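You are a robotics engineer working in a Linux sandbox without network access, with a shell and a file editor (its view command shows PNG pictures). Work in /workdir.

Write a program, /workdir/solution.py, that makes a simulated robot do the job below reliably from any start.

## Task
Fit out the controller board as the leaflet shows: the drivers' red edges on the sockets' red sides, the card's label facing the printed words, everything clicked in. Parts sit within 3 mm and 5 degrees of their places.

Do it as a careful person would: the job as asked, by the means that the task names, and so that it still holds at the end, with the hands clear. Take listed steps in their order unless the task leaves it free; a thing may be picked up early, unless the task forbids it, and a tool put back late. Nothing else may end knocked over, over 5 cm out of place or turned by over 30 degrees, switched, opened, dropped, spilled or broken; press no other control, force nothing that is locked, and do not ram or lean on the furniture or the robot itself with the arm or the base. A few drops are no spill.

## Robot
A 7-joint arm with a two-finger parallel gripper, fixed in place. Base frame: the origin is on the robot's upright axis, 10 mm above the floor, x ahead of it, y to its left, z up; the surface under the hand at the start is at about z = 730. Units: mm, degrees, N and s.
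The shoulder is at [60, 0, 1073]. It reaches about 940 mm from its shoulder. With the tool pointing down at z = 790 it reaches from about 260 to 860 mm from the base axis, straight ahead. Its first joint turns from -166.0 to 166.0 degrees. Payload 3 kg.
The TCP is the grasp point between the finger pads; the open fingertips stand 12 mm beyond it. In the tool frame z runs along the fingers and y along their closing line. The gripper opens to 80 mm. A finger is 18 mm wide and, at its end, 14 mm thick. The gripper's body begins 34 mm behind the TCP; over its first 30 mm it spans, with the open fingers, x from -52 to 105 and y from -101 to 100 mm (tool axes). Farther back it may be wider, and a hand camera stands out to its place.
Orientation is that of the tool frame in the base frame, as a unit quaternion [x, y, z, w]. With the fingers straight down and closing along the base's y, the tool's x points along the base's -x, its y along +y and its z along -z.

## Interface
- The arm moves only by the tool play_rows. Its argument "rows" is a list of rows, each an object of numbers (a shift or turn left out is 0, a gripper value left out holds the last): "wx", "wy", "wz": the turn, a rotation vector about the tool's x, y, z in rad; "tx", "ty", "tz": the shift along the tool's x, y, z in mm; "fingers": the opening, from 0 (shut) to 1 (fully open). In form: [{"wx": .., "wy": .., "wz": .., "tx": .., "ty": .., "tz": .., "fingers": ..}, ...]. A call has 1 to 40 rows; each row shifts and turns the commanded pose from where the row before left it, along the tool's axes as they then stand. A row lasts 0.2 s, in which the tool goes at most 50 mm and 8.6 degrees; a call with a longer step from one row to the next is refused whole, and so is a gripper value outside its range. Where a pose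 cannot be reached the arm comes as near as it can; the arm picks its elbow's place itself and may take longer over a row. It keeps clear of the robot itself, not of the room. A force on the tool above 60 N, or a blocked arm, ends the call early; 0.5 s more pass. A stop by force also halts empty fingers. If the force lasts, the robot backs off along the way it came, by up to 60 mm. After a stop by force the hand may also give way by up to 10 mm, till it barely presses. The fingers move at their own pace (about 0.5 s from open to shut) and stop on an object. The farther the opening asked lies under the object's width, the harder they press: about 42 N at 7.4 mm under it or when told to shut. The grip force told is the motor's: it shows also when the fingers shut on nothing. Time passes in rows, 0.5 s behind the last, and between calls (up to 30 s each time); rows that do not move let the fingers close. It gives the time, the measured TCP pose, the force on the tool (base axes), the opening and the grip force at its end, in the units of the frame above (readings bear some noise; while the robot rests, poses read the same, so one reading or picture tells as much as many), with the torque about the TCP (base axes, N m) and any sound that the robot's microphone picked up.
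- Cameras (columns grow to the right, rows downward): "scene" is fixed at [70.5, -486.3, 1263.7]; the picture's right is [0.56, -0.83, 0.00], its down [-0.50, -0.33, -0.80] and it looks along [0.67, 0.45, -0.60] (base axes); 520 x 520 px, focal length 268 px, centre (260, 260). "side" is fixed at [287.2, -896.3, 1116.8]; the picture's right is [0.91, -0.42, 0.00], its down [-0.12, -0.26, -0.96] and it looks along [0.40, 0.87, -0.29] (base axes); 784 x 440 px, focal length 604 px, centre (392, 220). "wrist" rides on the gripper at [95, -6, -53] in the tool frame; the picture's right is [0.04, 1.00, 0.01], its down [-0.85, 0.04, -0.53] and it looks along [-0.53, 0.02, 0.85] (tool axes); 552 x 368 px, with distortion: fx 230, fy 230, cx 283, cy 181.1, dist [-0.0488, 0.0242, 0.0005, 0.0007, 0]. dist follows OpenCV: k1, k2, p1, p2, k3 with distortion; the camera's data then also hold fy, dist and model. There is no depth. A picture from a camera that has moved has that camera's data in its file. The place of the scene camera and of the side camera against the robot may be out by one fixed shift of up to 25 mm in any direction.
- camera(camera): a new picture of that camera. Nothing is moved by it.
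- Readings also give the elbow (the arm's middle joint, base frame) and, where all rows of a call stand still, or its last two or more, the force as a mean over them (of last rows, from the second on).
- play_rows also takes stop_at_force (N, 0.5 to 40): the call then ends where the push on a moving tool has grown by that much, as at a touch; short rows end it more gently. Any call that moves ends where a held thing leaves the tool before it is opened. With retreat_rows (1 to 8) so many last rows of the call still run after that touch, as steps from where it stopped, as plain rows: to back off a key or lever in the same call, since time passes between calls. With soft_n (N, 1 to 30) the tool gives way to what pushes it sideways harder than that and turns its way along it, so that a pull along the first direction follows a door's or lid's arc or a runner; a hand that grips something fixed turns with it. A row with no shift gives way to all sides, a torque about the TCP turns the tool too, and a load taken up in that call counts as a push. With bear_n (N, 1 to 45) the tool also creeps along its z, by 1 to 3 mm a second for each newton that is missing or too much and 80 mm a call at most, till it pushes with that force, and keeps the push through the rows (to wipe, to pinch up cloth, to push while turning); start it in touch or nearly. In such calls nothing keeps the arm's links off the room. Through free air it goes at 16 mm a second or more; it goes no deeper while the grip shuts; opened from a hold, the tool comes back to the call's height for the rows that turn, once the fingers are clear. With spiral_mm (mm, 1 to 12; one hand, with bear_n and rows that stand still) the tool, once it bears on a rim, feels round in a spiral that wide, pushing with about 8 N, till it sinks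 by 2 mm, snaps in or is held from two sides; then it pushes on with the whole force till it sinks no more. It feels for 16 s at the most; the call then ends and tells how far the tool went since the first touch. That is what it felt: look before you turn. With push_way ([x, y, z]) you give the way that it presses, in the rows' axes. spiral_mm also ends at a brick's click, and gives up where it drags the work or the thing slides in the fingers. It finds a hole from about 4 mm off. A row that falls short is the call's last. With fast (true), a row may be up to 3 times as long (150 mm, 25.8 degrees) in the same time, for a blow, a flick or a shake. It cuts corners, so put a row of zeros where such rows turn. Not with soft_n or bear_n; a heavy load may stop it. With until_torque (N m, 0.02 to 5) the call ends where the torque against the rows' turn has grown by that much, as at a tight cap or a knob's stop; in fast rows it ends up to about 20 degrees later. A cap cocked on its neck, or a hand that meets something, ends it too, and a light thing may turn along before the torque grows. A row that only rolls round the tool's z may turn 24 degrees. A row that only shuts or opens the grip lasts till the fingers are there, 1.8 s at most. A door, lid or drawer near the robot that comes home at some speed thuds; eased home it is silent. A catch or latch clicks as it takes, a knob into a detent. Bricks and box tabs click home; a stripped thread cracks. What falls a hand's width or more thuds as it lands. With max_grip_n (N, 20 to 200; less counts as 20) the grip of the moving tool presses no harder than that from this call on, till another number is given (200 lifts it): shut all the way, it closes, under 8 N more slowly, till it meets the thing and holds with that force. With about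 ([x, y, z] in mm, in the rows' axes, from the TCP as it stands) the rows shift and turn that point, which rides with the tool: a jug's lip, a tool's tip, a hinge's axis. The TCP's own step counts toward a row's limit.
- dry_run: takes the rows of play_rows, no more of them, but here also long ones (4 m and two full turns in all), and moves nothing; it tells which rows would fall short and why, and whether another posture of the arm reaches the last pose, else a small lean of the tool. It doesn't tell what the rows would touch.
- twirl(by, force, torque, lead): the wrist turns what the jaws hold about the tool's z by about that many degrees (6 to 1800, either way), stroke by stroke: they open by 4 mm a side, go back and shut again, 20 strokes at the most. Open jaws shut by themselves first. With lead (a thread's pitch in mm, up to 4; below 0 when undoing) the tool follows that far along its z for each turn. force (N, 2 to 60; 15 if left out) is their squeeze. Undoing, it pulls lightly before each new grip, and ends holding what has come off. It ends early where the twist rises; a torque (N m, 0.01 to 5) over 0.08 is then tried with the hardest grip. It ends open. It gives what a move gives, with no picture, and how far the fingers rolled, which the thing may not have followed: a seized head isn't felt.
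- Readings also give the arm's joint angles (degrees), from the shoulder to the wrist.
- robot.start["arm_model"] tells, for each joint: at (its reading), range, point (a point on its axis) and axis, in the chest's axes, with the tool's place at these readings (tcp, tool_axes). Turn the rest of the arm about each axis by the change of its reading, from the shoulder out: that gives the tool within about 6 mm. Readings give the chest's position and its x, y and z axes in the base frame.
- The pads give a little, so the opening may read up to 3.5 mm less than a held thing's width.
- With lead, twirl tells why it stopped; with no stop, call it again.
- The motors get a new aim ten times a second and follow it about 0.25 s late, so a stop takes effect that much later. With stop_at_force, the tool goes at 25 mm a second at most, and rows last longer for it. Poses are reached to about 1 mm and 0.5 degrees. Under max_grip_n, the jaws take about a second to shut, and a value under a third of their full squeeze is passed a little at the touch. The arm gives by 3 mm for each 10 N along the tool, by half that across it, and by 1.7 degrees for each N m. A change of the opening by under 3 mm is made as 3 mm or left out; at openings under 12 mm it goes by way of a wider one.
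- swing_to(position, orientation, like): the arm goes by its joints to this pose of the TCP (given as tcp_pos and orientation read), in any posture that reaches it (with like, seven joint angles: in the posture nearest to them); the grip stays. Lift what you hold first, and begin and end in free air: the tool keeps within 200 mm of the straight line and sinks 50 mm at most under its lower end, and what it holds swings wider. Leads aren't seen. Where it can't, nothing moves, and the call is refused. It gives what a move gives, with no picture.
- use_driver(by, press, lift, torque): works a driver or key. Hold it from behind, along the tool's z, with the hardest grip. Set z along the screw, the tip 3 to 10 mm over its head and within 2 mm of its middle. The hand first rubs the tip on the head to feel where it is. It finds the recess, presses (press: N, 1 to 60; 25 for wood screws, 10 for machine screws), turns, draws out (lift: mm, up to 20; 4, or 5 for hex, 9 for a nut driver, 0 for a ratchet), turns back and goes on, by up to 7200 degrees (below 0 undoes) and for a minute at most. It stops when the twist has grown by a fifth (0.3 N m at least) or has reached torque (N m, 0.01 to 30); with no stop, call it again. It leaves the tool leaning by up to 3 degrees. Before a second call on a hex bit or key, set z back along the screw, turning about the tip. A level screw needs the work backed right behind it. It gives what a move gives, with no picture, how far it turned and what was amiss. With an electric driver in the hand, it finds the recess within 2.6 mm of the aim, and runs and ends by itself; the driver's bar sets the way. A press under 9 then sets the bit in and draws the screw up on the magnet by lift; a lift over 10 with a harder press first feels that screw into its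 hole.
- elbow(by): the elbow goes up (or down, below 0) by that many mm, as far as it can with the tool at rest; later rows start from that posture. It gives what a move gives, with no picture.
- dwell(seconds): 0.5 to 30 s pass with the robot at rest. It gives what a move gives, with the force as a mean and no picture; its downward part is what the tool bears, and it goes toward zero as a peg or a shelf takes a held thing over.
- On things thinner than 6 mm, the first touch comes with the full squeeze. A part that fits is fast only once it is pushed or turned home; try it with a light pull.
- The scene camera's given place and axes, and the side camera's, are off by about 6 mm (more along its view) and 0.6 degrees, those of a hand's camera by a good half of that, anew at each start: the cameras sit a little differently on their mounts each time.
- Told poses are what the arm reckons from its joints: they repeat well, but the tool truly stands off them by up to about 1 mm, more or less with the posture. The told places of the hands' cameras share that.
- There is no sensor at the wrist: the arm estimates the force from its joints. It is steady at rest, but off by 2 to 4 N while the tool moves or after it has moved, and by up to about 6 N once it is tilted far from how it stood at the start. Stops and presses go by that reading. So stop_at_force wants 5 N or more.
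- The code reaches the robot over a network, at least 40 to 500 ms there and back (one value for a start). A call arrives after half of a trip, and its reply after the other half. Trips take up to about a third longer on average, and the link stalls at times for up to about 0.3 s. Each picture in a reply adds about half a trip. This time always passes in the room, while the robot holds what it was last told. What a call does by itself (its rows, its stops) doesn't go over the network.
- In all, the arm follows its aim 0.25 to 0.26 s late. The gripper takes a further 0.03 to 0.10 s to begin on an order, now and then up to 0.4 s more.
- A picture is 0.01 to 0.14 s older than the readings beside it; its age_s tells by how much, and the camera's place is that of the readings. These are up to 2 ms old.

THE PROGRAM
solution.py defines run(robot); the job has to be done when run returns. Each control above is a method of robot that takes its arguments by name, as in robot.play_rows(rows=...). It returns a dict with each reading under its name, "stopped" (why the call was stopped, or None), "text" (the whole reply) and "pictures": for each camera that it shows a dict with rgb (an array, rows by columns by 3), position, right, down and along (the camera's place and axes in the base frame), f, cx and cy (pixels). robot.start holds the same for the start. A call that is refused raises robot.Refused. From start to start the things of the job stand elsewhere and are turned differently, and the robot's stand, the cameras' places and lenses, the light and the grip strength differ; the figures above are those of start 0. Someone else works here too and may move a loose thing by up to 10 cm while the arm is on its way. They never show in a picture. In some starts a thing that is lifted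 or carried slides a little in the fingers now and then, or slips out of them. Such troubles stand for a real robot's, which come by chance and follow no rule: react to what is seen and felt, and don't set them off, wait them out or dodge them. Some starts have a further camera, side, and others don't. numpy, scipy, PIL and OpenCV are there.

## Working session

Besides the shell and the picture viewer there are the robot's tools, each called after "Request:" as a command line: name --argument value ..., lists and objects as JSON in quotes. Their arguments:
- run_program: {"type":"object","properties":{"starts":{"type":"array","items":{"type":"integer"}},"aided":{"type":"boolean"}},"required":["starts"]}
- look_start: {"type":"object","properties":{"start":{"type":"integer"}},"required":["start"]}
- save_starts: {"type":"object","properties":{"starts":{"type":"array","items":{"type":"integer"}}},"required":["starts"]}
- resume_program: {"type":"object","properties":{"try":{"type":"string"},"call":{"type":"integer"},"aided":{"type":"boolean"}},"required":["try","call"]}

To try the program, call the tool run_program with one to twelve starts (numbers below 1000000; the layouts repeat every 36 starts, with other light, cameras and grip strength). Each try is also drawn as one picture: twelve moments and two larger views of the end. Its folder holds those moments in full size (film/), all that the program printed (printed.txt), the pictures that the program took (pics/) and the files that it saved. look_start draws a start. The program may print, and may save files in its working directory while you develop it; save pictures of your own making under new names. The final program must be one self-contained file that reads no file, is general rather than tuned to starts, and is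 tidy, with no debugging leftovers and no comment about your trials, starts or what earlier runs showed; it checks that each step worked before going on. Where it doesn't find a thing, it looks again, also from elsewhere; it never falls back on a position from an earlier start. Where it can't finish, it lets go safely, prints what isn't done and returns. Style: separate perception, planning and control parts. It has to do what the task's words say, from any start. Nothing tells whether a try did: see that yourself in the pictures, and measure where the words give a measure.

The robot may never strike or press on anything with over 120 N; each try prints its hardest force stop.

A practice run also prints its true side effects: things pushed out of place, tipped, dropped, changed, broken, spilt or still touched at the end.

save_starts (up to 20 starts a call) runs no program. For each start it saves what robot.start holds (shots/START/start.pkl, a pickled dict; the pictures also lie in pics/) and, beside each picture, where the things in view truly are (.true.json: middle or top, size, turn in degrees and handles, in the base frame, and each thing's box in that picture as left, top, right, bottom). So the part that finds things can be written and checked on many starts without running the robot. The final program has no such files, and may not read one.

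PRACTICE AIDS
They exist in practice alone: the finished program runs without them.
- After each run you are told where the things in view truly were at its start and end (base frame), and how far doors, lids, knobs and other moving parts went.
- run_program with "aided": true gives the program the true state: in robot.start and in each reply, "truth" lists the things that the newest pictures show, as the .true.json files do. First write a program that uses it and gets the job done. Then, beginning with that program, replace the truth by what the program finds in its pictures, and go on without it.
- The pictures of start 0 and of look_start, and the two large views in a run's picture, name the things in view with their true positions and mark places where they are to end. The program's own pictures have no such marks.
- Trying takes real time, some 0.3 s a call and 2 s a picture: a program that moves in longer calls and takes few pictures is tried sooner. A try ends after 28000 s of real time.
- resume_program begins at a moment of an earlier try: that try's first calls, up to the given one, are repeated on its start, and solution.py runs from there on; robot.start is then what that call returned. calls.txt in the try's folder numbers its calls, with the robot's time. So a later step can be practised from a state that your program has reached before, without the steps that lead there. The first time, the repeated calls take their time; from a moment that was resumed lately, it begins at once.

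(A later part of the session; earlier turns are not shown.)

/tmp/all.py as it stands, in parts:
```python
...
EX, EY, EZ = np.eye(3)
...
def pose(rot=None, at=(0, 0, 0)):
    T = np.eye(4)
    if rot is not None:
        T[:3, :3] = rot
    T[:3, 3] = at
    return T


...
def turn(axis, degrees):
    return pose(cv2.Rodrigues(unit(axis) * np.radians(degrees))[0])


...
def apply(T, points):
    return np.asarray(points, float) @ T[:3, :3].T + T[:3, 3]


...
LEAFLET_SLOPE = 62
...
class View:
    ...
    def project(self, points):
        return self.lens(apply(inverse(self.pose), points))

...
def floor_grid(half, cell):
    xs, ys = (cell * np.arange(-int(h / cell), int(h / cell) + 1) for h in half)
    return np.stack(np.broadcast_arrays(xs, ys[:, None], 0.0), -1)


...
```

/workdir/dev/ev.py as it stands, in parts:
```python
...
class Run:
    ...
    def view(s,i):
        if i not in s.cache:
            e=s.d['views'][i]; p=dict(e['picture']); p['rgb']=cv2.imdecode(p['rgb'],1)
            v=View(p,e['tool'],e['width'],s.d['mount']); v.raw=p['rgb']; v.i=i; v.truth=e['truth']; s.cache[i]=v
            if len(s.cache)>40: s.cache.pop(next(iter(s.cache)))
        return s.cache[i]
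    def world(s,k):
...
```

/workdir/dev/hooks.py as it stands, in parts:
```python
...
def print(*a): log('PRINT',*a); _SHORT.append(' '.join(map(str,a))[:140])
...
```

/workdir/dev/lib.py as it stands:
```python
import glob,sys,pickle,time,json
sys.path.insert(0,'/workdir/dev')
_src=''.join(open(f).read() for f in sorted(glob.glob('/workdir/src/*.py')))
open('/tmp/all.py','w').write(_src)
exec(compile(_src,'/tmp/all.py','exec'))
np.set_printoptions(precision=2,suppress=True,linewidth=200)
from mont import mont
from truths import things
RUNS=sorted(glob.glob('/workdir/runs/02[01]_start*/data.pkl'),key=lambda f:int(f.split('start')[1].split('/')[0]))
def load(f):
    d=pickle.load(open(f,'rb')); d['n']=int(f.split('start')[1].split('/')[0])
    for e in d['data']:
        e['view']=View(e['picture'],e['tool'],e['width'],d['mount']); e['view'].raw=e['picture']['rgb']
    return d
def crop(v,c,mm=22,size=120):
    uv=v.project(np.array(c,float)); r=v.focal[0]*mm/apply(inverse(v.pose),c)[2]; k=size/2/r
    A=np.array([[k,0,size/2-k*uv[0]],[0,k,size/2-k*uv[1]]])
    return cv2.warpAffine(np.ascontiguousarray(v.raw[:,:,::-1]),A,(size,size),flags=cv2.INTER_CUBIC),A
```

Request:
run_program --starts '[9006,9047,9088,9129,9170,9211,9252,9293,9334,9375,9416,9457]'

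```text
start 9006: the program ran to its end; ended at 1673 s after 1048 calls; force stops 1, the hardest at 60 N; side effects: none; picture: runs/062_start9006/film.png
truly, at the start (base frame, mm): stepper driver middle [284.0, 453.0, 746.0], turned -91.0 degrees; stepper driver middle [295.0, 619.0, 755.0], turned -147.0 degrees; stepper driver middle [332.0, 569.0, 755.0], turned 52.0 degrees; stepper driver middle [521.0, 554.0, 755.0], turned 111.0 degrees; stepper driver middle [497.0, 635.0, 751.0], turned -17.0 degrees; red fuse middle [522.0, 327.0, 751.0], turned 73.0 degrees; yellow fuse middle [735.0, 392.0, 751.0], turned -61.0 degrees; memory card middle [622.0, 273.0, 764.0], turned 122.0 degrees; two-way terminal plug middle [384.0, 558.0, 755.0], turned 165.0 degrees; four-way terminal plug middle [717.0, 300.0, 755.0], turned 145.0 degrees; fan bracket middle [372.0, 658.0, 765.0], turned 151.0 degrees; controller board middle [474.0, 454.0, 771.0], turned -39.0 degrees; controller kit board middle [489.0, 472.0, 749.0], turned -39.0 degrees; yellow towel middle [141.0, 826.0, 764.0], its own corners [[83.0, 913.0, 748.0], [81.0, 784.0, 740.0], [219.0, 730.0, 742.0], [136.0, 895.0, 755.0]], 20% lying open
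truly, at the end (base frame, mm): stepper driver middle [454.0, 502.0, 772.0], turned -39.0 degrees; stepper driver middle [509.0, 457.0, 772.0], turned -39.0 degrees; stepper driver middle [472.0, 487.0, 772.0], turned -39.0 degrees; stepper driver middle [490.0, 472.0, 772.0], turned -39.0 degrees; stepper driver middle [527.0, 442.0, 772.0], turned -38.0 degrees; red fuse middle [406.0, 475.0, 769.0], turned 141.0 degrees; yellow fuse middle [431.0, 455.0, 769.0], turned 141.0 degrees; memory card middle [458.0, 433.0, 773.0], turned -39.0 degrees; two-way terminal plug middle [483.0, 413.0, 769.0], turned 141.0 degrees; four-way terminal plug middle [508.0, 392.0, 770.0], turned -39.0 degrees; fan bracket middle [490.0, 472.0, 794.0], turned 141.0 degrees; controller board middle [476.0, 454.0, 771.0], turned -39.0 degrees; controller kit board middle [490.0, 473.0, 749.0], turned -39.0 degrees; controller leaflet middle [760.0, 566.0, 872.0], turned -43.0 degrees
driver 1: the part slipped out; trying again.
driver 4: the part slipped out; trying again.
the red fuse: the part slipped out; trying again.
the red fuse: the held thing left the tool; the commanded pose is now the measured one; trying again.
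All parts are clicked in.

start 9047: the program ran to its end; ended at 1721 s after 939 calls; force stops 1, the hardest at 60 N; side effects: none; picture: runs/062_start9047/film.png
truly, at the start (base frame, mm): stepper driver middle [507.0, -20.0, 749.0], turned -105.0 degrees; stepper driver middle [558.0, 68.0, 744.0], turned -76.0 degrees; stepper driver middle [507.0, -361.0, 741.0], turned -32.0 degrees; stepper driver middle [761.0, 8.0, 741.0], turned 65.0 degrees; stepper driver middle [716.0, -95.0, 745.0], turned -141.0 degrees; red fuse middle [678.0, -465.0, 745.0], turned 177.0 degrees; yellow fuse middle [573.0, -386.0, 745.0], turned -85.0 degrees; memory card middle [552.0, -473.0, 757.0], turned 112.0 degrees; two-way terminal plug middle [693.0, -254.0, 749.0], turned -102.0 degrees; four-way terminal plug middle [592.0, -357.0, 749.0], turned -9.0 degrees; fan bracket middle [654.0, 1.0, 758.0], turned 112.0 degrees; controller board middle [594.0, -219.0, 764.0], turned -85.0 degrees; controller kit board middle [616.0, -217.0, 743.0], turned -85.0 degrees
truly, at the end (base frame, mm): stepper driver middle [616.0, -196.0, 765.0], turned -85.0 degrees; stepper driver middle [620.0, -240.0, 765.0], turned -85.0 degrees; stepper driver middle [614.0, -174.0, 765.0], turned -85.0 degrees; stepper driver middle [622.0, -263.0, 765.0], turned -85.0 degrees; stepper driver middle [618.0, -218.0, 765.0], turned -85.0 degrees; red fuse middle [565.0, -159.0, 763.0], turned 95.0 degrees; yellow fuse middle [567.0, -189.0, 763.0], turned -85.0 degrees; memory card middle [570.0, -222.0, 766.0], turned -86.0 degrees; two-way terminal plug middle [572.0, -252.0, 763.0], turned 95.0 degrees; four-way terminal plug middle [575.0, -283.0, 763.0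], turned -86.0 degrees; fan bracket middle [618.0, -218.0, 786.0], turned 95.0 degrees; controller board middle [596.0, -220.0, 764.0], turned -85.0 degrees; controller kit board middle [617.0, -218.0, 743.0], turned -85.0 degrees; controller leaflet middle [898.0, -312.0, 867.0], turned -81.0 degrees
driver 5: the part slipped out; trying again.
the yellow fuse: the part slipped out; trying again.
All parts are clicked in.

start 9088: the program ran to its end; ended at 1530 s after 989 calls; force stops 1, the hardest at 69 N; side effects: none; picture: runs/062_start9088/film.png
truly, at the start (base frame, mm): stepper driver middle [591.0, -24.0, 754.0], turned -91.0 degrees; stepper driver middle [506.0, -30.0, 748.0], turned 87.0 degrees; stepper driver middle [593.0, 76.0, 745.0], turned 65.0 degrees; stepper driver middle [731.0, -62.0, 750.0], turned -171.0 degrees; stepper driver middle [635.0, -127.0, 754.0], turned -1.0 degrees; red fuse middle [590.0, -560.0, 741.0], turned 97.0 degrees; yellow fuse middle [665.0, -519.0, 749.0], turned -91.0 degrees; memory card middle [515.0, -504.0, 763.0], turned 93.0 degrees; two-way terminal plug middle [697.0, -256.0, 753.0], turned 36.0 degrees; four-way terminal plug middle [683.0, -478.0, 753.0], turned 166.0 degrees; fan bracket middle [684.0, -58.0, 763.0], turned 80.0 degrees; yellow towel middle [688.0, 232.0, 764.0], its own corners [[723.0, 331.0, 747.0], [619.0, 255.0, 740.0], [658.0, 112.0, 741.0], [740.0, 278.0, 754.0]], 20% lying open
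truly, at the end (base frame, mm): stepper driver middle [616.0, -259.0, 770.0], turned -92.0 degrees; stepper driver middle [617.0, -236.0, 770.0], turned -93.0 degrees; stepper driver middle [614.0, -305.0, 770.0], turned -92.0 degrees; stepper driver middle [615.0, -282.0, 770.0], turned -92.0 degrees; stepper driver middle [617.0, -213.0, 770.0], turned -92.0 degrees; red fuse middle [569.0, -193.0, 768.0], turned 88.0 degrees; yellow fuse middle [568.0, -223.0, 768.0], turned 88.0 degrees; memory card middle [566.0, -257.0, 772.0], turned -92.0 degrees; two-way terminal plug middle [565.0, -288.0, 768.0], turned -92.0 degrees; four-way terminal plug middle [564.0, -320.0, 768.0], turned -92.0 degrees; fan bracket middle [616.0, -259.0, 792.0], turned -92.0 degrees; controller board middle [593.0, -258.0, 770.0], turned -92.0 degrees; controller kit board middle [615.0, -259.0, 748.0], turned -92.0 degrees; controller leaflet middle [874.0, -404.0, 871.0], turned -105.0 degrees
All parts are clicked in.

start 9129: the program ran to its end; ended at 1820 s after 1024 calls; force stops 0; side effects: none; picture: runs/062_start9129/film.png
truly, at the start (base frame, mm): stepper driver middle [579.0, -124.0, 756.0], turned 177.0 degrees; stepper driver middle [540.0, -231.0, 756.0], turned -25.0 degrees; stepper driver middle [448.0, -266.0, 748.0], turned -111.0 degrees; stepper driver middle [713.0, -309.0, 748.0], turned -68.0 degrees; stepper driver middle [531.0, -554.0, 757.0], turned -140.0 degrees; red fuse middle [582.0, -657.0, 752.0], turned -92.0 degrees; yellow fuse middle [437.0, -587.0, 743.0], turned -11.0 degrees; memory card middle [456.0, -629.0, 765.0], turned 82.0 degrees; two-way terminal plug middle [643.0, -391.0, 756.0], turned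 -101.0 degrees; four-way terminal plug middle [580.0, -615.0, 756.0], turned -71.0 degrees; fan bracket middle [652.0, -213.0, 766.0], turned -97.0 degrees
truly, at the end (base frame, mm): stepper driver middle [572.0, -417.0, 772.0], turned -97.0 degrees; stepper driver middle [575.0, -395.0, 772.0], turned -97.0 degrees; stepper driver middle [580.0, -350.0, 772.0], turned -97.0 degrees; stepper driver middle [570.0, -440.0, 772.0], turned -97.0 degrees; stepper driver middle [578.0, -372.0, 772.0], turned -97.0 degrees; red fuse middle [534.0, -325.0, 770.0], turned 83.0 degrees; yellow fuse middle [530.0, -355.0, 770.0], turned 83.0 degrees; memory card middle [526.0, -389.0, 774.0], turned -97.0 degrees; two-way terminal plug middle [523.0, -419.0, 770.0], turned -97.0 degrees; four-way terminal plug middle [519.0, -451.0, 770.0], turned 84.0 degrees; fan bracket middle [575.0, -395.0, 794.0], turned -97.0 degrees; controller board middle [552.0, -392.0, 772.0], turned -97.0 degrees; controller kit board middle [575.0, -394.0, 750.0], turned -97.0 degrees; controller leaflet middle [849.0, -532.0, 874.0], turned -96.0 degrees
driver 3: the part slipped out; trying again.
driver 5: the part slipped out; trying again.
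All parts are clicked in.

start 9170: the program ran to its end; ended at 1393 s after 903 calls; force stops 1, the hardest at 60 N; side effects: none; picture: runs/062_start9170/film.png
truly, at the start (base frame, mm): stepper driver middle [410.0, 502.0, 763.0], turned 17.0 degrees; stepper driver middle [412.0, 589.0, 756.0], turned 103.0 degrees; stepper driver middle [423.0, 334.0, 754.0], turned -124.0 degrees; stepper driver middle [438.0, 462.0, 767.0], turned -41.0 degrees; stepper driver middle [687.0, 391.0, 763.0], turned 18.0 degrees; red fuse middle [720.0, 158.0, 758.0], turned 90.0 degrees; yellow fuse middle [675.0, 134.0, 758.0], turned 115.0 degrees; memory card middle [734.0, 89.0, 772.0], turned 134.0 degrees; two-way terminal plug middle [712.0, 340.0, 762.0], turned 46.0 degrees; four-way terminal plug middle [849.0, 183.0, 762.0], turned 8.0 degrees; fan bracket middle [508.0, 510.0, 773.0], turned -66.0 degrees; controller board middle [592.0, 318.0, 779.0], turned -46.0 degrees; controller kit board middle [609.0, 335.0, 756.0], turned -46.0 degrees
truly, at the end (base frame, mm): stepper driver middle [630.0, 318.0, 779.0], turned -47.0 degrees; stepper driver middle [646.0, 301.0, 779.0], turned -46.0 degrees; stepper driver middle [580.0, 370.0, 779.0], turned -46.0 degrees; stepper driver middle [596.0, 353.0, 779.0], turned -46.0 degrees; stepper driver middle [613.0, 335.0, 779.0], turned -46.0 degrees; red fuse middle [529.0, 348.0, 777.0], turned 134.0 degrees; yellow fuse middle [551.0, 325.0, 777.0], turned 134.0 degrees; memory card middle [576.0, 299.0, 781.0], turned -46.0 degrees; two-way terminal plug middle [598.0, 277.0, 777.0], turned -46.0 degrees; four-way terminal plug middle [621.0, 252.0, 777.0], turned -46.0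 degrees; fan bracket middle [613.0, 335.0, 803.0], turned -46.0 degrees; controller board middle [596.0, 319.0, 779.0], turned -46.0 degrees; controller kit board middle [612.0, 335.0, 756.0], turned -46.0 degrees; controller leaflet middle [852.0, 457.0, 879.0], turned -36.0 degrees
All parts are clicked in.

start 9211: the program ran to its end; ended at 1738 s after 1015 calls; force stops 0; side effects: none; picture: runs/062_start9211/film.png
truly, at the start (base frame, mm): stepper driver middle [479.0, 74.0, 754.0], turned -22.0 degrees; stepper driver middle [615.0, 170.0, 749.0], turned -26.0 degrees; stepper driver middle [544.0, 108.0, 754.0], turned -115.0 degrees; stepper driver middle [713.0, 72.0, 749.0], turned -67.0 degrees; stepper driver middle [676.0, -115.0, 754.0], turned 160.0 degrees; red fuse middle [539.0, -335.0, 749.0], turned -26.0 degrees; yellow fuse middle [496.0, -23.0, 749.0], turned 4.0 degrees; memory card middle [569.0, -402.0, 762.0], turned 104.0 degrees; two-way terminal plug middle [691.0, -270.0, 753.0], turned -55.0 degrees; four-way terminal plug middle [543.0, -273.0, 753.0], turned -78.0 degrees; fan bracket middle [627.0, 85.0, 763.0], turned -96.0 degrees; yellow towel middle [602.0, 366.0, 763.0], its own corners [[621.0, 469.0, 746.0], [530.0, 377.0, 739.0], [591.0, 242.0, 741.0], [646.0, 419.0, 753.0]], 20% lying open
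truly, at the end (base frame, mm): stepper driver middle [606.0, -108.0, 769.0], turned -83.0 degrees; stepper driver middle [615.0, -177.0, 769.0], turned -83.0 degrees; stepper driver middle [609.0, -131.0, 769.0], turned -83.0 degrees; stepper driver middle [612.0, -154.0, 769.0], turned -83.0 degrees; stepper driver middle [603.0, -85.0, 769.0], turned -83.0 degrees; red fuse middle [551.0, -72.0, 768.0], turned 97.0 degrees; yellow fuse middle [555.0, -103.0, 767.0], turned 97.0 degrees; memory card middle [559.0, -137.0, 771.0], turned -83.0 degrees; two-way terminal plug middle [563.0, -168.0, 767.0], turned 97.0 degrees; four-way terminal plug middle [567.0, -200.0, 768.0], turned 97.0 degrees; fan bracket middle [609.0, -131.0, 792.0], turned 97.0 degrees; controller board middle [586.0, -134.0, 769.0], turned -83.0 degrees; controller kit board middle [609.0, -132.0, 747.0], turned -83.0 degrees; controller leaflet middle [882.0, -200.0, 871.0], turned -81.0 degrees
driver 1: the part slipped out; trying again.
All parts are clicked in.

start 9252: the program ran to its end; ended at 1517 s after 941 calls; force stops 0; side effects: none; picture: runs/062_start9252/film.png
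truly, at the start (base frame, mm): stepper driver middle [591.0, 71.0, 747.0], turned -66.0 degrees; stepper driver middle [533.0, 21.0, 747.0], turned -44.0 degrees; stepper driver middle [541.0, 166.0, 747.0], turned -162.0 degrees; stepper driver middle [716.0, -66.0, 747.0], turned -6.0 degrees; stepper driver middle [715.0, -123.0, 747.0], turned -1.0 degrees; red fuse middle [697.0, -383.0, 742.0], turned -145.0 degrees; yellow fuse middle [576.0, -365.0, 742.0], turned 138.0 degrees; memory card middle [618.0, -364.0, 755.0], turned -97.0 degrees; two-way terminal plug middle [716.0, -242.0, 746.0], turned 22.0 degrees; four-way terminal plug middle [552.0, -268.0, 746.0], turned -116.0 degrees; fan bracket middle [689.0, 107.0, 753.0], turned 129.0 degrees; yellow towel middle [650.0, 383.0, 755.0], its own corners [[671.0, 486.0, 739.0], [578.0, 396.0, 731.0], [636.0, 260.0, 733.0], [695.0, 436.0, 746.0]], 20% lying open; controller board middle [620.0, -116.0, 763.0], turned -84.0 degrees; controller kit board middle [644.0, -113.0, 740.0], turned -84.0 degrees
truly, at the end (base frame, mm): stepper driver middle [648.0, -137.0, 763.0], turned -84.0 degrees; stepper driver middle [644.0, -90.0, 763.0], turned -84.0 degrees; stepper driver middle [651.0, -161.0, 763.0], turned -84.0 degrees; stepper driver middle [646.0, -114.0, 763.0], turned -84.0 degrees; stepper driver middle [641.0, -66.0, 763.0], turned -84.0 degrees; red fuse middle [588.0, -52.0, 761.0], turned 96.0 degrees; yellow fuse middle [591.0, -83.0, 761.0], turned 96.0 degrees; memory card middle [595.0, -119.0, 765.0], turned -84.0 degrees; two-way terminal plug middle [598.0, -150.0, 761.0], turned 95.0 degrees; four-way terminal plug middle [601.0, -184.0, 761.0], turned 97.0 degrees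; fan bracket middle [646.0, -114.0, 786.0], turned 96.0 degrees; controller board middle [622.0, -116.0, 763.0], turned -84.0 degrees; controller kit board middle [645.0, -113.0, 740.0], turned -84.0 degrees; controller leaflet middle [936.0, -234.0, 863.0], turned -77.0 degrees
All parts are clicked in.

start 9293: the program ran to its end; ended at 1566 s after 967 calls; force stops 0; side effects: none; picture: runs/062_start9293/film.png
truly, at the start (base frame, mm): stepper driver middle [566.0, -53.0, 744.0], turned 30.0 degrees; stepper driver middle [459.0, -279.0, 744.0], turned -163.0 degrees; stepper driver middle [562.0, -169.0, 748.0], turned 170.0 degrees; stepper driver middle [701.0, -345.0, 742.0], turned 27.0 degrees; stepper driver middle [651.0, -389.0, 748.0], turned 52.0 degrees; red fuse middle [459.0, -606.0, 736.0], turned 119.0 degrees; yellow fuse middle [457.0, -233.0, 736.0], turned -94.0 degrees; memory card middle [531.0, -580.0, 757.0], turned 81.0 degrees; two-way terminal plug middle [705.0, -484.0, 744.0], turned 68.0 degrees; four-way terminal plug middle [491.0, -526.0, 748.0], turned 98.0 degrees; fan bracket middle [640.0, -158.0, 758.0], turned 112.0 degrees; yellow towel middle [662.0, 134.0, 758.0], its own corners [[696.0, 233.0, 742.0], [593.0, 156.0, 734.0], [631.0, 14.0, 736.0], [713.0, 180.0, 749.0]], 20% lying open
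truly, at the end (base frame, mm): stepper driver middle [591.0, -406.0, 764.0], turned -92.0 degrees; stepper driver middle [595.0, -317.0, 764.0], turned -92.0 degrees; stepper driver middle [593.0, -361.0, 764.0], turned -92.0 degrees; stepper driver middle [592.0, -383.0, 764.0], turned -92.0 degrees; stepper driver middle [594.0, -339.0, 764.0], turned -92.0 degrees; red fuse middle [547.0, -297.0, 762.0], turned -92.0 degrees; yellow fuse middle [546.0, -326.0, 762.0], turned 88.0 degrees; memory card middle [545.0, -359.0, 766.0], turned -92.0 degrees; two-way terminal plug middle [544.0, -389.0, 762.0], turned 88.0 degrees; four-way terminal plug middle [542.0, -420.0, 762.0], turned -93.0 degrees; fan bracket middle [593.0, -361.0, 785.0], turned 88.0 degrees; controller board middle [571.0, -360.0, 764.0], turned -92.0 degrees; controller kit board middle [592.0, -361.0, 742.0], turned -92.0 degrees; controller leaflet middle [851.0, -412.0, 866.0], turned -90.0 degrees
All parts are clicked in.

start 9334: the program ran to its end; ended at 1786 s after 1105 calls; force stops 0; side effects: none; picture: runs/062_start9334/film.png
truly, at the start (base frame, mm): stepper driver middle [817.0, 252.0, 744.0], turned -16.0 degrees; stepper driver middle [657.0, 123.0, 751.0], turned 40.0 degrees; stepper driver middle [585.0, -124.0, 746.0], turned 113.0 degrees; stepper driver middle [855.0, 154.0, 746.0], turned -34.0 degrees; stepper driver middle [806.0, 4.0, 751.0], turned -97.0 degrees; red fuse middle [731.0, -259.0, 746.0], turned -12.0 degrees; yellow fuse middle [793.0, -255.0, 746.0], turned 169.0 degrees; memory card middle [630.0, -260.0, 759.0], turned 94.0 degrees; two-way terminal plug middle [742.0, -197.0, 750.0], turned -110.0 degrees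; four-way terminal plug middle [671.0, -140.0, 750.0], turned 60.0 degrees; fan bracket middle [755.0, 189.0, 760.0], turned -87.0 degrees
truly, at the end (base frame, mm): stepper driver middle [709.0, -56.0, 767.0], turned -87.0 degrees; stepper driver middle [705.0, 14.0, 767.0], turned -88.0 degrees; stepper driver middle [704.0, 38.0, 767.0], turned -86.0 degrees; stepper driver middle [708.0, -32.0, 767.0], turned -88.0 degrees; stepper driver middle [706.0, -9.0, 767.0], turned -87.0 degrees; red fuse middle [652.0, 55.0, 765.0], turned -87.0 degrees; yellow fuse middle [654.0, 23.0, 765.0], turned -87.0 degrees; memory card middle [656.0, -11.0, 769.0], turned -87.0 degrees; two-way terminal plug middle [657.0, -43.0, 765.0], turned -87.0 degrees; four-way terminal plug middle [659.0, -76.0, 765.0], turned -87.0 degrees; fan bracket middle [706.0, -9.0, 790.0], turned 93.0 degrees; controller board middle [683.0, -10.0, 767.0], turned -87.0 degrees; controller kit board middle [707.0, -9.0, 744.0], turned -87.0 degrees; controller leaflet middle [964.0, -147.0, 868.0], turned -83.0 degrees
driver 3: the part slipped out; trying again.
driver 5: the part slipped out; trying again.
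the card: the part slipped out; trying again.
the two-way plug: the part slipped out; trying again.
All parts are clicked in.

start 9375: the program ran to its end; ended at 1330 s after 897 calls; force stops 1, the hardest at 60 N; side effects: none; picture: runs/062_start9375/film.png
truly, at the start (base frame, mm): stepper driver middle [369.0, 568.0, 762.0], turned 8.0 degrees; stepper driver middle [379.0, 376.0, 753.0], turned -147.0 degrees; stepper driver middle [328.0, 446.0, 753.0], turned 109.0 degrees; stepper driver middle [449.0, 525.0, 762.0], turned -23.0 degrees; stepper driver middle [548.0, 609.0, 753.0], turned 43.0 degrees; red fuse middle [813.0, 259.0, 757.0], turned -20.0 degrees; yellow fuse middle [670.0, 174.0, 754.0], turned -138.0 degrees; memory card middle [731.0, 184.0, 770.0], turned 140.0 degrees; two-way terminal plug middle [698.0, 451.0, 757.0], turned 130.0 degrees; four-way terminal plug middle [612.0, 219.0, 758.0], turned -107.0 degrees; fan bracket middle [469.0, 580.0, 771.0], turned 146.0 degrees
truly, at the end (base frame, mm): stepper driver middle [602.0, 377.0, 778.0], turned -40.0 degrees; stepper driver middle [550.0, 421.0, 778.0], turned -40.0 degrees; stepper driver middle [567.0, 406.0, 778.0], turned -40.0 degrees; stepper driver middle [585.0, 392.0, 778.0], turned -40.0 degrees; stepper driver middle [619.0, 362.0, 778.0], turned -40.0 degrees; red fuse middle [504.0, 396.0, 776.0], turned 140.0 degrees; yellow fuse middle [527.0, 376.0, 776.0], turned 140.0 degrees; memory card middle [553.0, 354.0, 779.0], turned -40.0 degrees; two-way terminal plug middle [576.0, 335.0, 776.0], turned -40.0 degrees; four-way terminal plug middle [600.0, 314.0, 776.0], turned -41.0 degrees; fan bracket middle [585.0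, 392.0, 800.0], turned -41.0 degrees; controller board middle [570.0, 374.0, 777.0], turned -40.0 degrees; controller kit board middle [584.0, 392.0, 756.0], turned -40.0 degrees; controller leaflet middle [817.0, 529.0, 879.0], turned -43.0 degrees
All parts are clicked in.

start 9416: the program ran to its end; ended at 1407 s after 958 calls; force stops 1, the hardest at 60 N; side effects: none; picture: runs/062_start9416/film.png
truly, at the start (base frame, mm): stepper driver middle [330.0, -383.0, 753.0], turned -84.0 degrees; stepper driver middle [458.0, -339.0, 753.0], turned -170.0 degrees; stepper driver middle [382.0, -364.0, 753.0], turned 127.0 degrees; stepper driver middle [402.0, -458.0, 753.0], turned -148.0 degrees; stepper driver middle [438.0, -571.0, 753.0], turned -162.0 degrees; red fuse middle [228.0, -790.0, 749.0], turned 75.0 degrees; yellow fuse middle [115.0, -622.0, 740.0], turned -37.0 degrees; memory card middle [143.0, -714.0, 762.0], turned 35.0 degrees; two-way terminal plug middle [306.0, -669.0, 753.0], turned -4.0 degrees; four-way terminal plug middle [176.0, -578.0, 753.0], turned 158.0 degrees; fan bracket middle [493.0, -435.0, 763.0], turned -129.0 degrees; controller board middle [309.0, -536.0, 769.0], turned -129.0 degrees; controller kit board middle [328.0, -550.0, 747.0], turned -129.0 degrees
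truly, at the end (base frame, mm): stepper driver middle [357.0, -516.0, 769.0], turned -129.0 degrees; stepper driver middle [299.0, -589.0, 769.0], turned -128.0 degrees; stepper driver middle [328.0, -553.0, 769.0], turned -129.0 degrees; stepper driver middle [342.0, -534.0, 769.0], turned -129.0 degrees; stepper driver middle [314.0, -571.0, 769.0], turned -128.0 degrees; red fuse middle [329.0, -470.0, 767.0], turned -128.0 degrees; yellow fuse middle [310.0, -494.0, 767.0], turned 52.0 degrees; memory card middle [289.0, -521.0, 771.0], turned -128.0 degrees; two-way terminal plug middle [269.0, -545.0, 767.0], turned -128.0 degrees; four-way terminal plug middle [249.0, -571.0, 767.0], turned -128.0 degrees; fan bracket middle [328.0, -553.0, 792.0], turned -128.0 degrees; controller board middle [310.0, -538.0, 769.0], turned -128.0 degrees; controller kit board middle [328.0, -552.0, 747.0], turned -128.0 degrees; controller leaflet middle [448.0, -792.0, 870.0], turned -133.0 degrees
All parts are clicked in.

start 9457: the program ran to its end; ended at 1681 s after 1068 calls; force stops 0; side effects: none; picture: runs/062_start9457/film.png
truly, at the start (base frame, mm): stepper driver middle [349.0, 404.0, 759.0], turned -155.0 degrees; stepper driver middle [402.0, 536.0, 763.0], turned 153.0 degrees; stepper driver middle [653.0, 182.0, 763.0], turned -171.0 degrees; stepper driver middle [607.0, 562.0, 759.0], turned -5.0 degrees; stepper driver middle [640.0, 431.0, 763.0], turned -10.0 degrees; red fuse middle [787.0, 179.0, 758.0], turned -16.0 degrees; yellow fuse middle [821.0, 190.0, 758.0], turned -59.0 degrees; memory card middle [759.0, 124.0, 772.0], turned 152.0 degrees; two-way terminal plug middle [709.0, 342.0, 763.0], turned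 -75.0 degrees; four-way terminal plug middle [816.0, 237.0, 763.0], turned 33.0 degrees; fan bracket middle [484.0, 524.0, 773.0], turned -58.0 degrees; controller board middle [589.0, 335.0, 779.0], turned -41.0 degrees; controller kit board middle [604.0, 353.0, 757.0], turned -41.0 degrees
truly, at the end (base frame, mm): stepper driver middle [588.0, 369.0, 779.0], turned -41.0 degrees; stepper driver middle [623.0, 338.0, 779.0], turned -41.0 degrees; stepper driver middle [570.0, 384.0, 779.0], turned -41.0 degrees; stepper driver middle [641.0, 323.0, 779.0], turned -40.0 degrees; stepper driver middle [606.0, 353.0, 779.0], turned -41.0 degrees; red fuse middle [522.0, 358.0, 777.0], turned 139.0 degrees; yellow fuse middle [546.0, 338.0, 777.0], turned 139.0 degrees; memory card middle [573.0, 315.0, 781.0], turned -41.0 degrees; two-way terminal plug middle [596.0, 295.0, 777.0], turned -41.0 degrees; four-way terminal plug middle [621.0, 273.0, 777.0], turned -41.0 degrees; fan bracket middle [606.0, 353.0, 802.0], turned 139.0 degrees; controller board middle [590.0, 336.0, 779.0], turned -41.0 degrees; controller kit board middle [606.0, 354.0, 757.0], turned -41.0 degrees; controller leaflet middle [872.0, 471.0, 880.0], turned -42.0 degrees
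truly, parts that move: brown spares box right front ear turns from 90 (shut) to 0 (open) degrees: -0 at the start, -0 to -0 on the way, -0 at the end
the card: the part slipped out; trying again.
All parts are clicked in.
```

```bash
cd /workdir && cmp solution.py dev/final_v6.py.txt && echo same && wc -l solution.py && python -c "import ast;ast.parse(open('solution.py').read())" && ls runs | tail -40 && grep -nE "open\(|truth|pickle|imwrite|\.save\(" solution.py
```

```text
same
2310 solution.py
059_start5167
059_start5659
059_start7158
059_start7194
060_start8022
060_start8063
060_start8104
060_start8145
060_start8186
060_start8227
060_start8268
060_start8309
060_start8350
060_start8391
060_start8432
060_start8473
061_start8514
061_start8555
061_start8596
061_start8637
061_start8678
061_start8719
061_start8760
061_start8801
061_start8842
061_start8883
061_start8924
061_start8965
062_start9006
062_start9047
062_start9088
062_start9129
062_start9170
062_start9211
062_start9252
062_start9293
062_start9334
062_start9375
062_start9416
062_start9457
```

```bash
cd /workdir && ls runs/062_start*/ | head -40; ls dev | head -80
```

```text
runs/062_start9006/:
calls.txt
film
film.png
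pics
printed.txt
solution.py

runs/062_start9047/:
calls.txt
film
film.png
pics
printed.txt
solution.py

runs/062_start9088/:
calls.txt
film
film.png
pics
printed.txt
solution.py

runs/062_start9129/:
calls.txt
film
film.png
pics
printed.txt
solution.py

runs/062_start9170/:
calls.txt
film
film.png
pics
printed.txt
solution.py

base0.py
base1.py
board.pkl
collect.py
dup.py
e1.py
e2.py
e3.py
ed.py
ev.py
exp2.py
exp_cal.py
exp_mech.py
exp_stand.py
exp_swing.py
far.py
final_v1.py.txt
final_v2.py.txt
final_v3.py.txt
final_v4.py.txt
final_v5.py.txt
final_v6.py.txt
fit_board.py
fit_parts.py
fit_parts2.py
flo.py
geo.py
holds.py
hooks.py
hts.py
hts2.py
hts3.py
hue.py
ins.py
jumps.py
lc
leaf4.py
lg
lib.py
mc.py
mkworlds.py
mont.py
near.py
near2.py
near3.py
pics.py
post.py
post2.py
py
rk.py
rk2.py
stick.py
stop.py
t1.py
t2.py
t_fit.py
t_hold.py
t_ik.py
t_plan.py
t_route.py
t_slide.py
t_survey.py
thr.py
thr2.py
tl.py
truths.py
views.pkl
why.py
world0.pkl
world10.pkl
world12.pkl
world13.pkl
world16.pkl
world19.pkl
world2.pkl
world33.pkl
world34.pkl
world8.pkl
world9.pkl
```

```bash
cd /workdir && for d in runs/06[012]_start*; do cmp -s $d/solution.py solution.py || echo DIFF $d; done; for d in runs/062_start*; do echo "== $d"; tail -n 2 $d/printed.txt | cut -c1-200; done; ls runs/062_start9006/film; python - <<'E'
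from PIL import Image
import glob
print(Image.open('runs/062_start9006/film.png').size)
for f in sorted(glob.glob('runs/062_start9006/film/*')): print(f, Image.open(f).size)
import os
for d in sorted(glob.glob('runs/062_start*'))[:2]:
    print(sorted(os.listdir(d+'/pics'))[-6:])
E
```

```text
== runs/062_start9006
the red fuse: the held thing left the tool; the commanded pose is now the measured one; trying again.
All parts are clicked in.
== runs/062_start9047
the yellow fuse: the part slipped out; trying again.
All parts are clicked in.
== runs/062_start9088
All parts are clicked in.
== runs/062_start9129
driver 5: the part slipped out; trying again.
All parts are clicked in.
== runs/062_start9170
All parts are clicked in.
== runs/062_start9211
driver 1: the part slipped out; trying again.
All parts are clicked in.
== runs/062_start9252
All parts are clicked in.
== runs/062_start9293
All parts are clicked in.
== runs/062_start9334
the two-way plug: the part slipped out; trying again.
All parts are clicked in.
== runs/062_start9375
All parts are clicked in.
== runs/062_start9416
All parts are clicked in.
== runs/062_start9457
the card: the part slipped out; trying again.
All parts are clicked in.
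00_0s.png
01_46s.png
02_91s.png
03_169s.png
04_262s.png
05_403s.png
06_558s.png
07_765s.png
08_946s.png
09_1173s.png
10_1372s.png
11_1673s.png
(1280, 1000)
runs/062_start9006/film/00_0s.png (640, 400)
runs/062_start9006/film/01_46s.png (640, 400)
runs/062_start9006/film/02_91s.png (640, 400)
runs/062_start9006/film/03_169s.png (640, 400)
runs/062_start9006/film/04_262s.png (640, 400)
runs/062_start9006/film/05_403s.png (640, 400)
runs/062_start9006/film/06_558s.png (640, 400)
runs/062_start9006/film/07_765s.png (640, 400)
runs/062_start9006/film/08_946s.png (640, 400)
runs/062_start9006/film/09_1173s.png (640, 400)
runs/062_start9006/film/10_1372s.png (640, 400)
runs/062_start9006/film/11_1673s.png (640, 400)
['985_wrist.json', '985_wrist.png', '987_wrist.json', '987_wrist.png', '989_wrist.json', '989_wrist.png']
['970_wrist.json', '970_wrist.png', '980_wrist.json', '980_wrist.png', '982_wrist.json', '982_wrist.png']
```

View /workdir/runs/062_start9457/film.png

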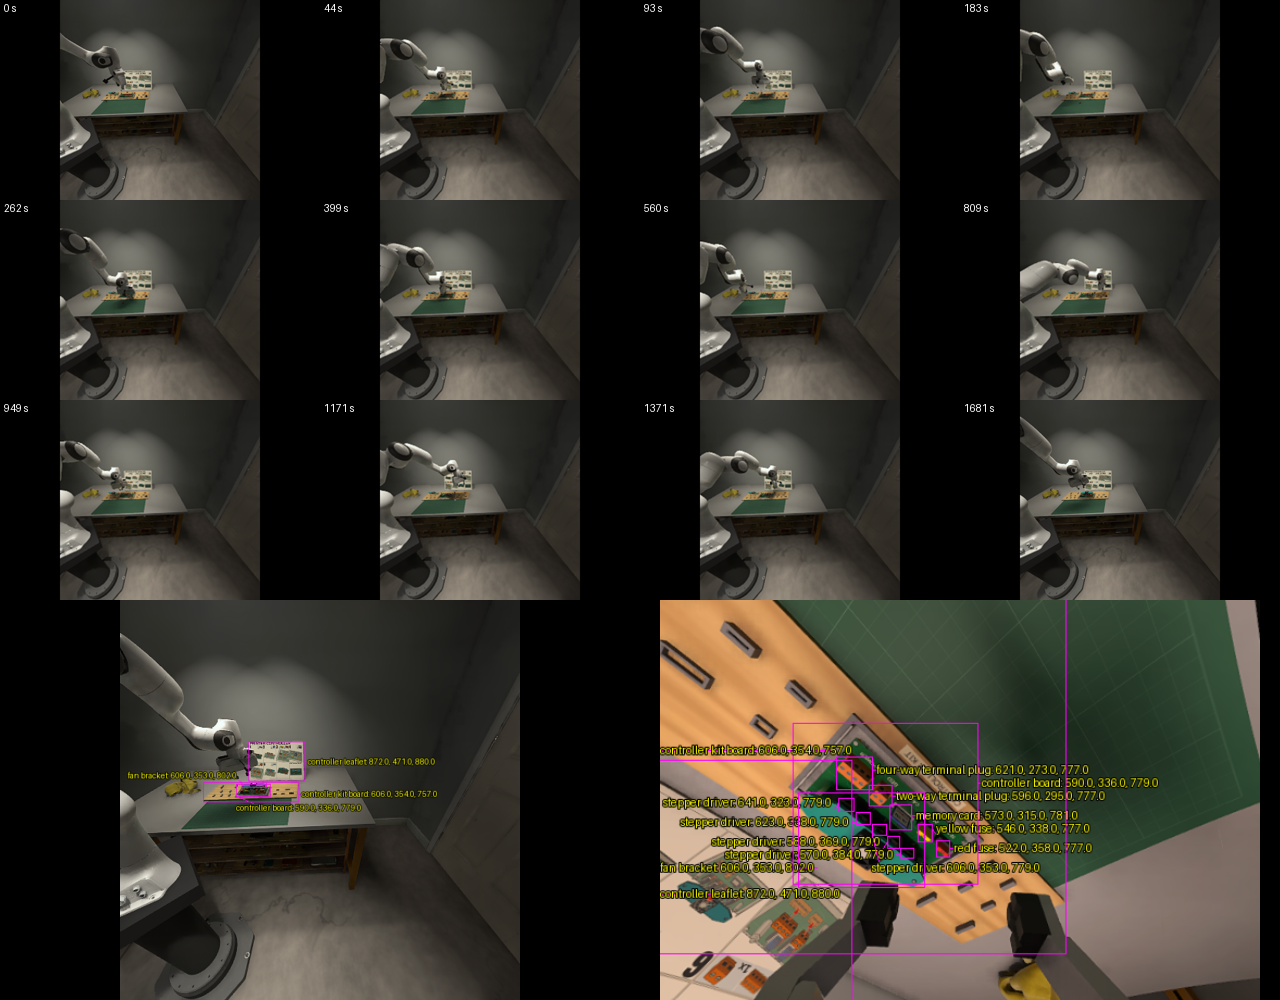

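```bash
cd /workdir && cat dev/leaf4.py | head -60; ls runs/062_start9457/pics | head -30; cat runs/062_start9457/pics/$(ls runs/062_start9457/pics | grep json | head -1); ls shots | wc -l; ls /tmp/*.png dev/*.png *.png 2>/dev/null | grep -i leaf
```

```text
from ev import *
ims=[]
for f in sorted(glob.glob('/workdir/runs/045*/log.txt')):
    r=Run(f.split('/')[-2]); w=r.world(0); v=r.view(0)
    g=floor_grid((212,128),0.9)[::-1]+[0,130,0]
    uv=v.project(apply(w.leaflet.pose@turn(EX,LEAFLET_SLOPE),g)).astype(np.float32)
    ims.append(label(cv2.remap(np.ascontiguousarray(v.raw[:,:,::-1]),uv[...,0],uv[...,1],cv2.INTER_CUBIC),f.split('start')[1].split('/')[0]))
grid(ims,4)
000_scene.json
000_scene.png
000_side.json
000_side.png
000_wrist.json
000_wrist.png
003_wrist.json
003_wrist.png
007_wrist.json
007_wrist.png
011_wrist.json
011_wrist.png
015_wrist.json
015_wrist.png
018_wrist.json
018_wrist.png
022_wrist.json
022_wrist.png
026_wrist.json
026_wrist.png
029_wrist.json
029_wrist.png
033_wrist.json
033_wrist.png
037_wrist.json
037_wrist.png
055_wrist.json
055_wrist.png
058_wrist.json
058_wrist.png
{"position": [238.3, -631.6, 1282.3], "right": [0.7096, -0.7046, 0.0], "down": [-0.3825, -0.3852, -0.8398], "along": [0.5918, 0.5959, -0.5428], "f": 207.2, "cx": 260.0, "cy": 260.0, "age_s": 0.125}41
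```

```bash
cd /workdir/dev && cat py 2>/dev/null | head; cat > leaf5.py <<'E'
from ev import *
f=sorted(glob.glob('/workdir/runs/045*/log.txt'))
refs=[]
for x in f:
    r=Run(x.split('/')[-2]); w=r.world(0); v=r.view(0)
    g=floor_grid((212,128),0.9)[::-1]+[0,130,0]
    uv=v.project(apply(w.leaflet.pose@turn(EX,LEAFLET_SLOPE),g)).astype(np.float32)
    refs.append(cv2.remap(np.ascontiguousarray(v.raw[:,:,::-1]),uv[...,0],uv[...,1],cv2.INTER_CUBIC))
sift=cv2.SIFT_create()
ks=[sift.detectAndCompute(cv2.cvtColor(r,cv2.COLOR_BGR2GRAY),None) for r in refs]
i=int(np.argmax([len(k[0]) for k in ks])); ref=refs[i]; kr,dr=ks[i]
print(ref.shape,len(kr))
bf=cv2.BFMatcher(); out=[]
for d in sorted(glob.glob('/workdir/runs/06[012]_start*')):
    best=(0,None)
    for p in sorted(glob.glob(d+'/pics/0??_wrist.png'))[:14]:
        im=cv2.imread(p); im=cv2.resize(im,None,fx=2,fy=2,interpolation=cv2.INTER_CUBIC)
        k,de=sift.detectAndCompute(cv2.cvtColor(im,cv2.COLOR_BGR2GRAY),None)
        if de is None or len(k)<10: continue
        m=[a for a,b in bf.knnMatch(de,dr,k=2) if a.distance<.75*b.distance]
        if len(m)<12: continue
        H,inl=cv2.findHomography(np.float32([k[a.queryIdx].pt for a in m]),np.float32([kr[a.trainIdx].pt for a in m]),cv2.RANSAC,5)
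        if H is not None and inl.sum()>best[0]: best=(inl.sum(),cv2.warpPerspective(im,H,ref.shape[1::-1]))
    t=best[1] if best[1] is not None else np.zeros_like(ref)
    cv2.putText(t,d.split('start')[1],(3,16),0,.6,(0,0,255),2); out.append(t)
for j in range(3):
    o=out[12*j:12*j+12]
    cv2.imwrite(f'/tmp/leaflets{j}.png',np.vstack([np.hstack(o[3*a:3*a+3]) for a in range(4)]))
E
(test -x ./py && ./py leaf5.py || python leaf5.py) 2>&1 | tail
```

```text
#!/bin/bash
PYTHONPATH=$PYTHONPATH:/workdir/dev OMP_NUM_THREADS=1 OPENBLAS_NUM_THREADS=1 exec python "$@"
(285, 471, 3) 1097
```

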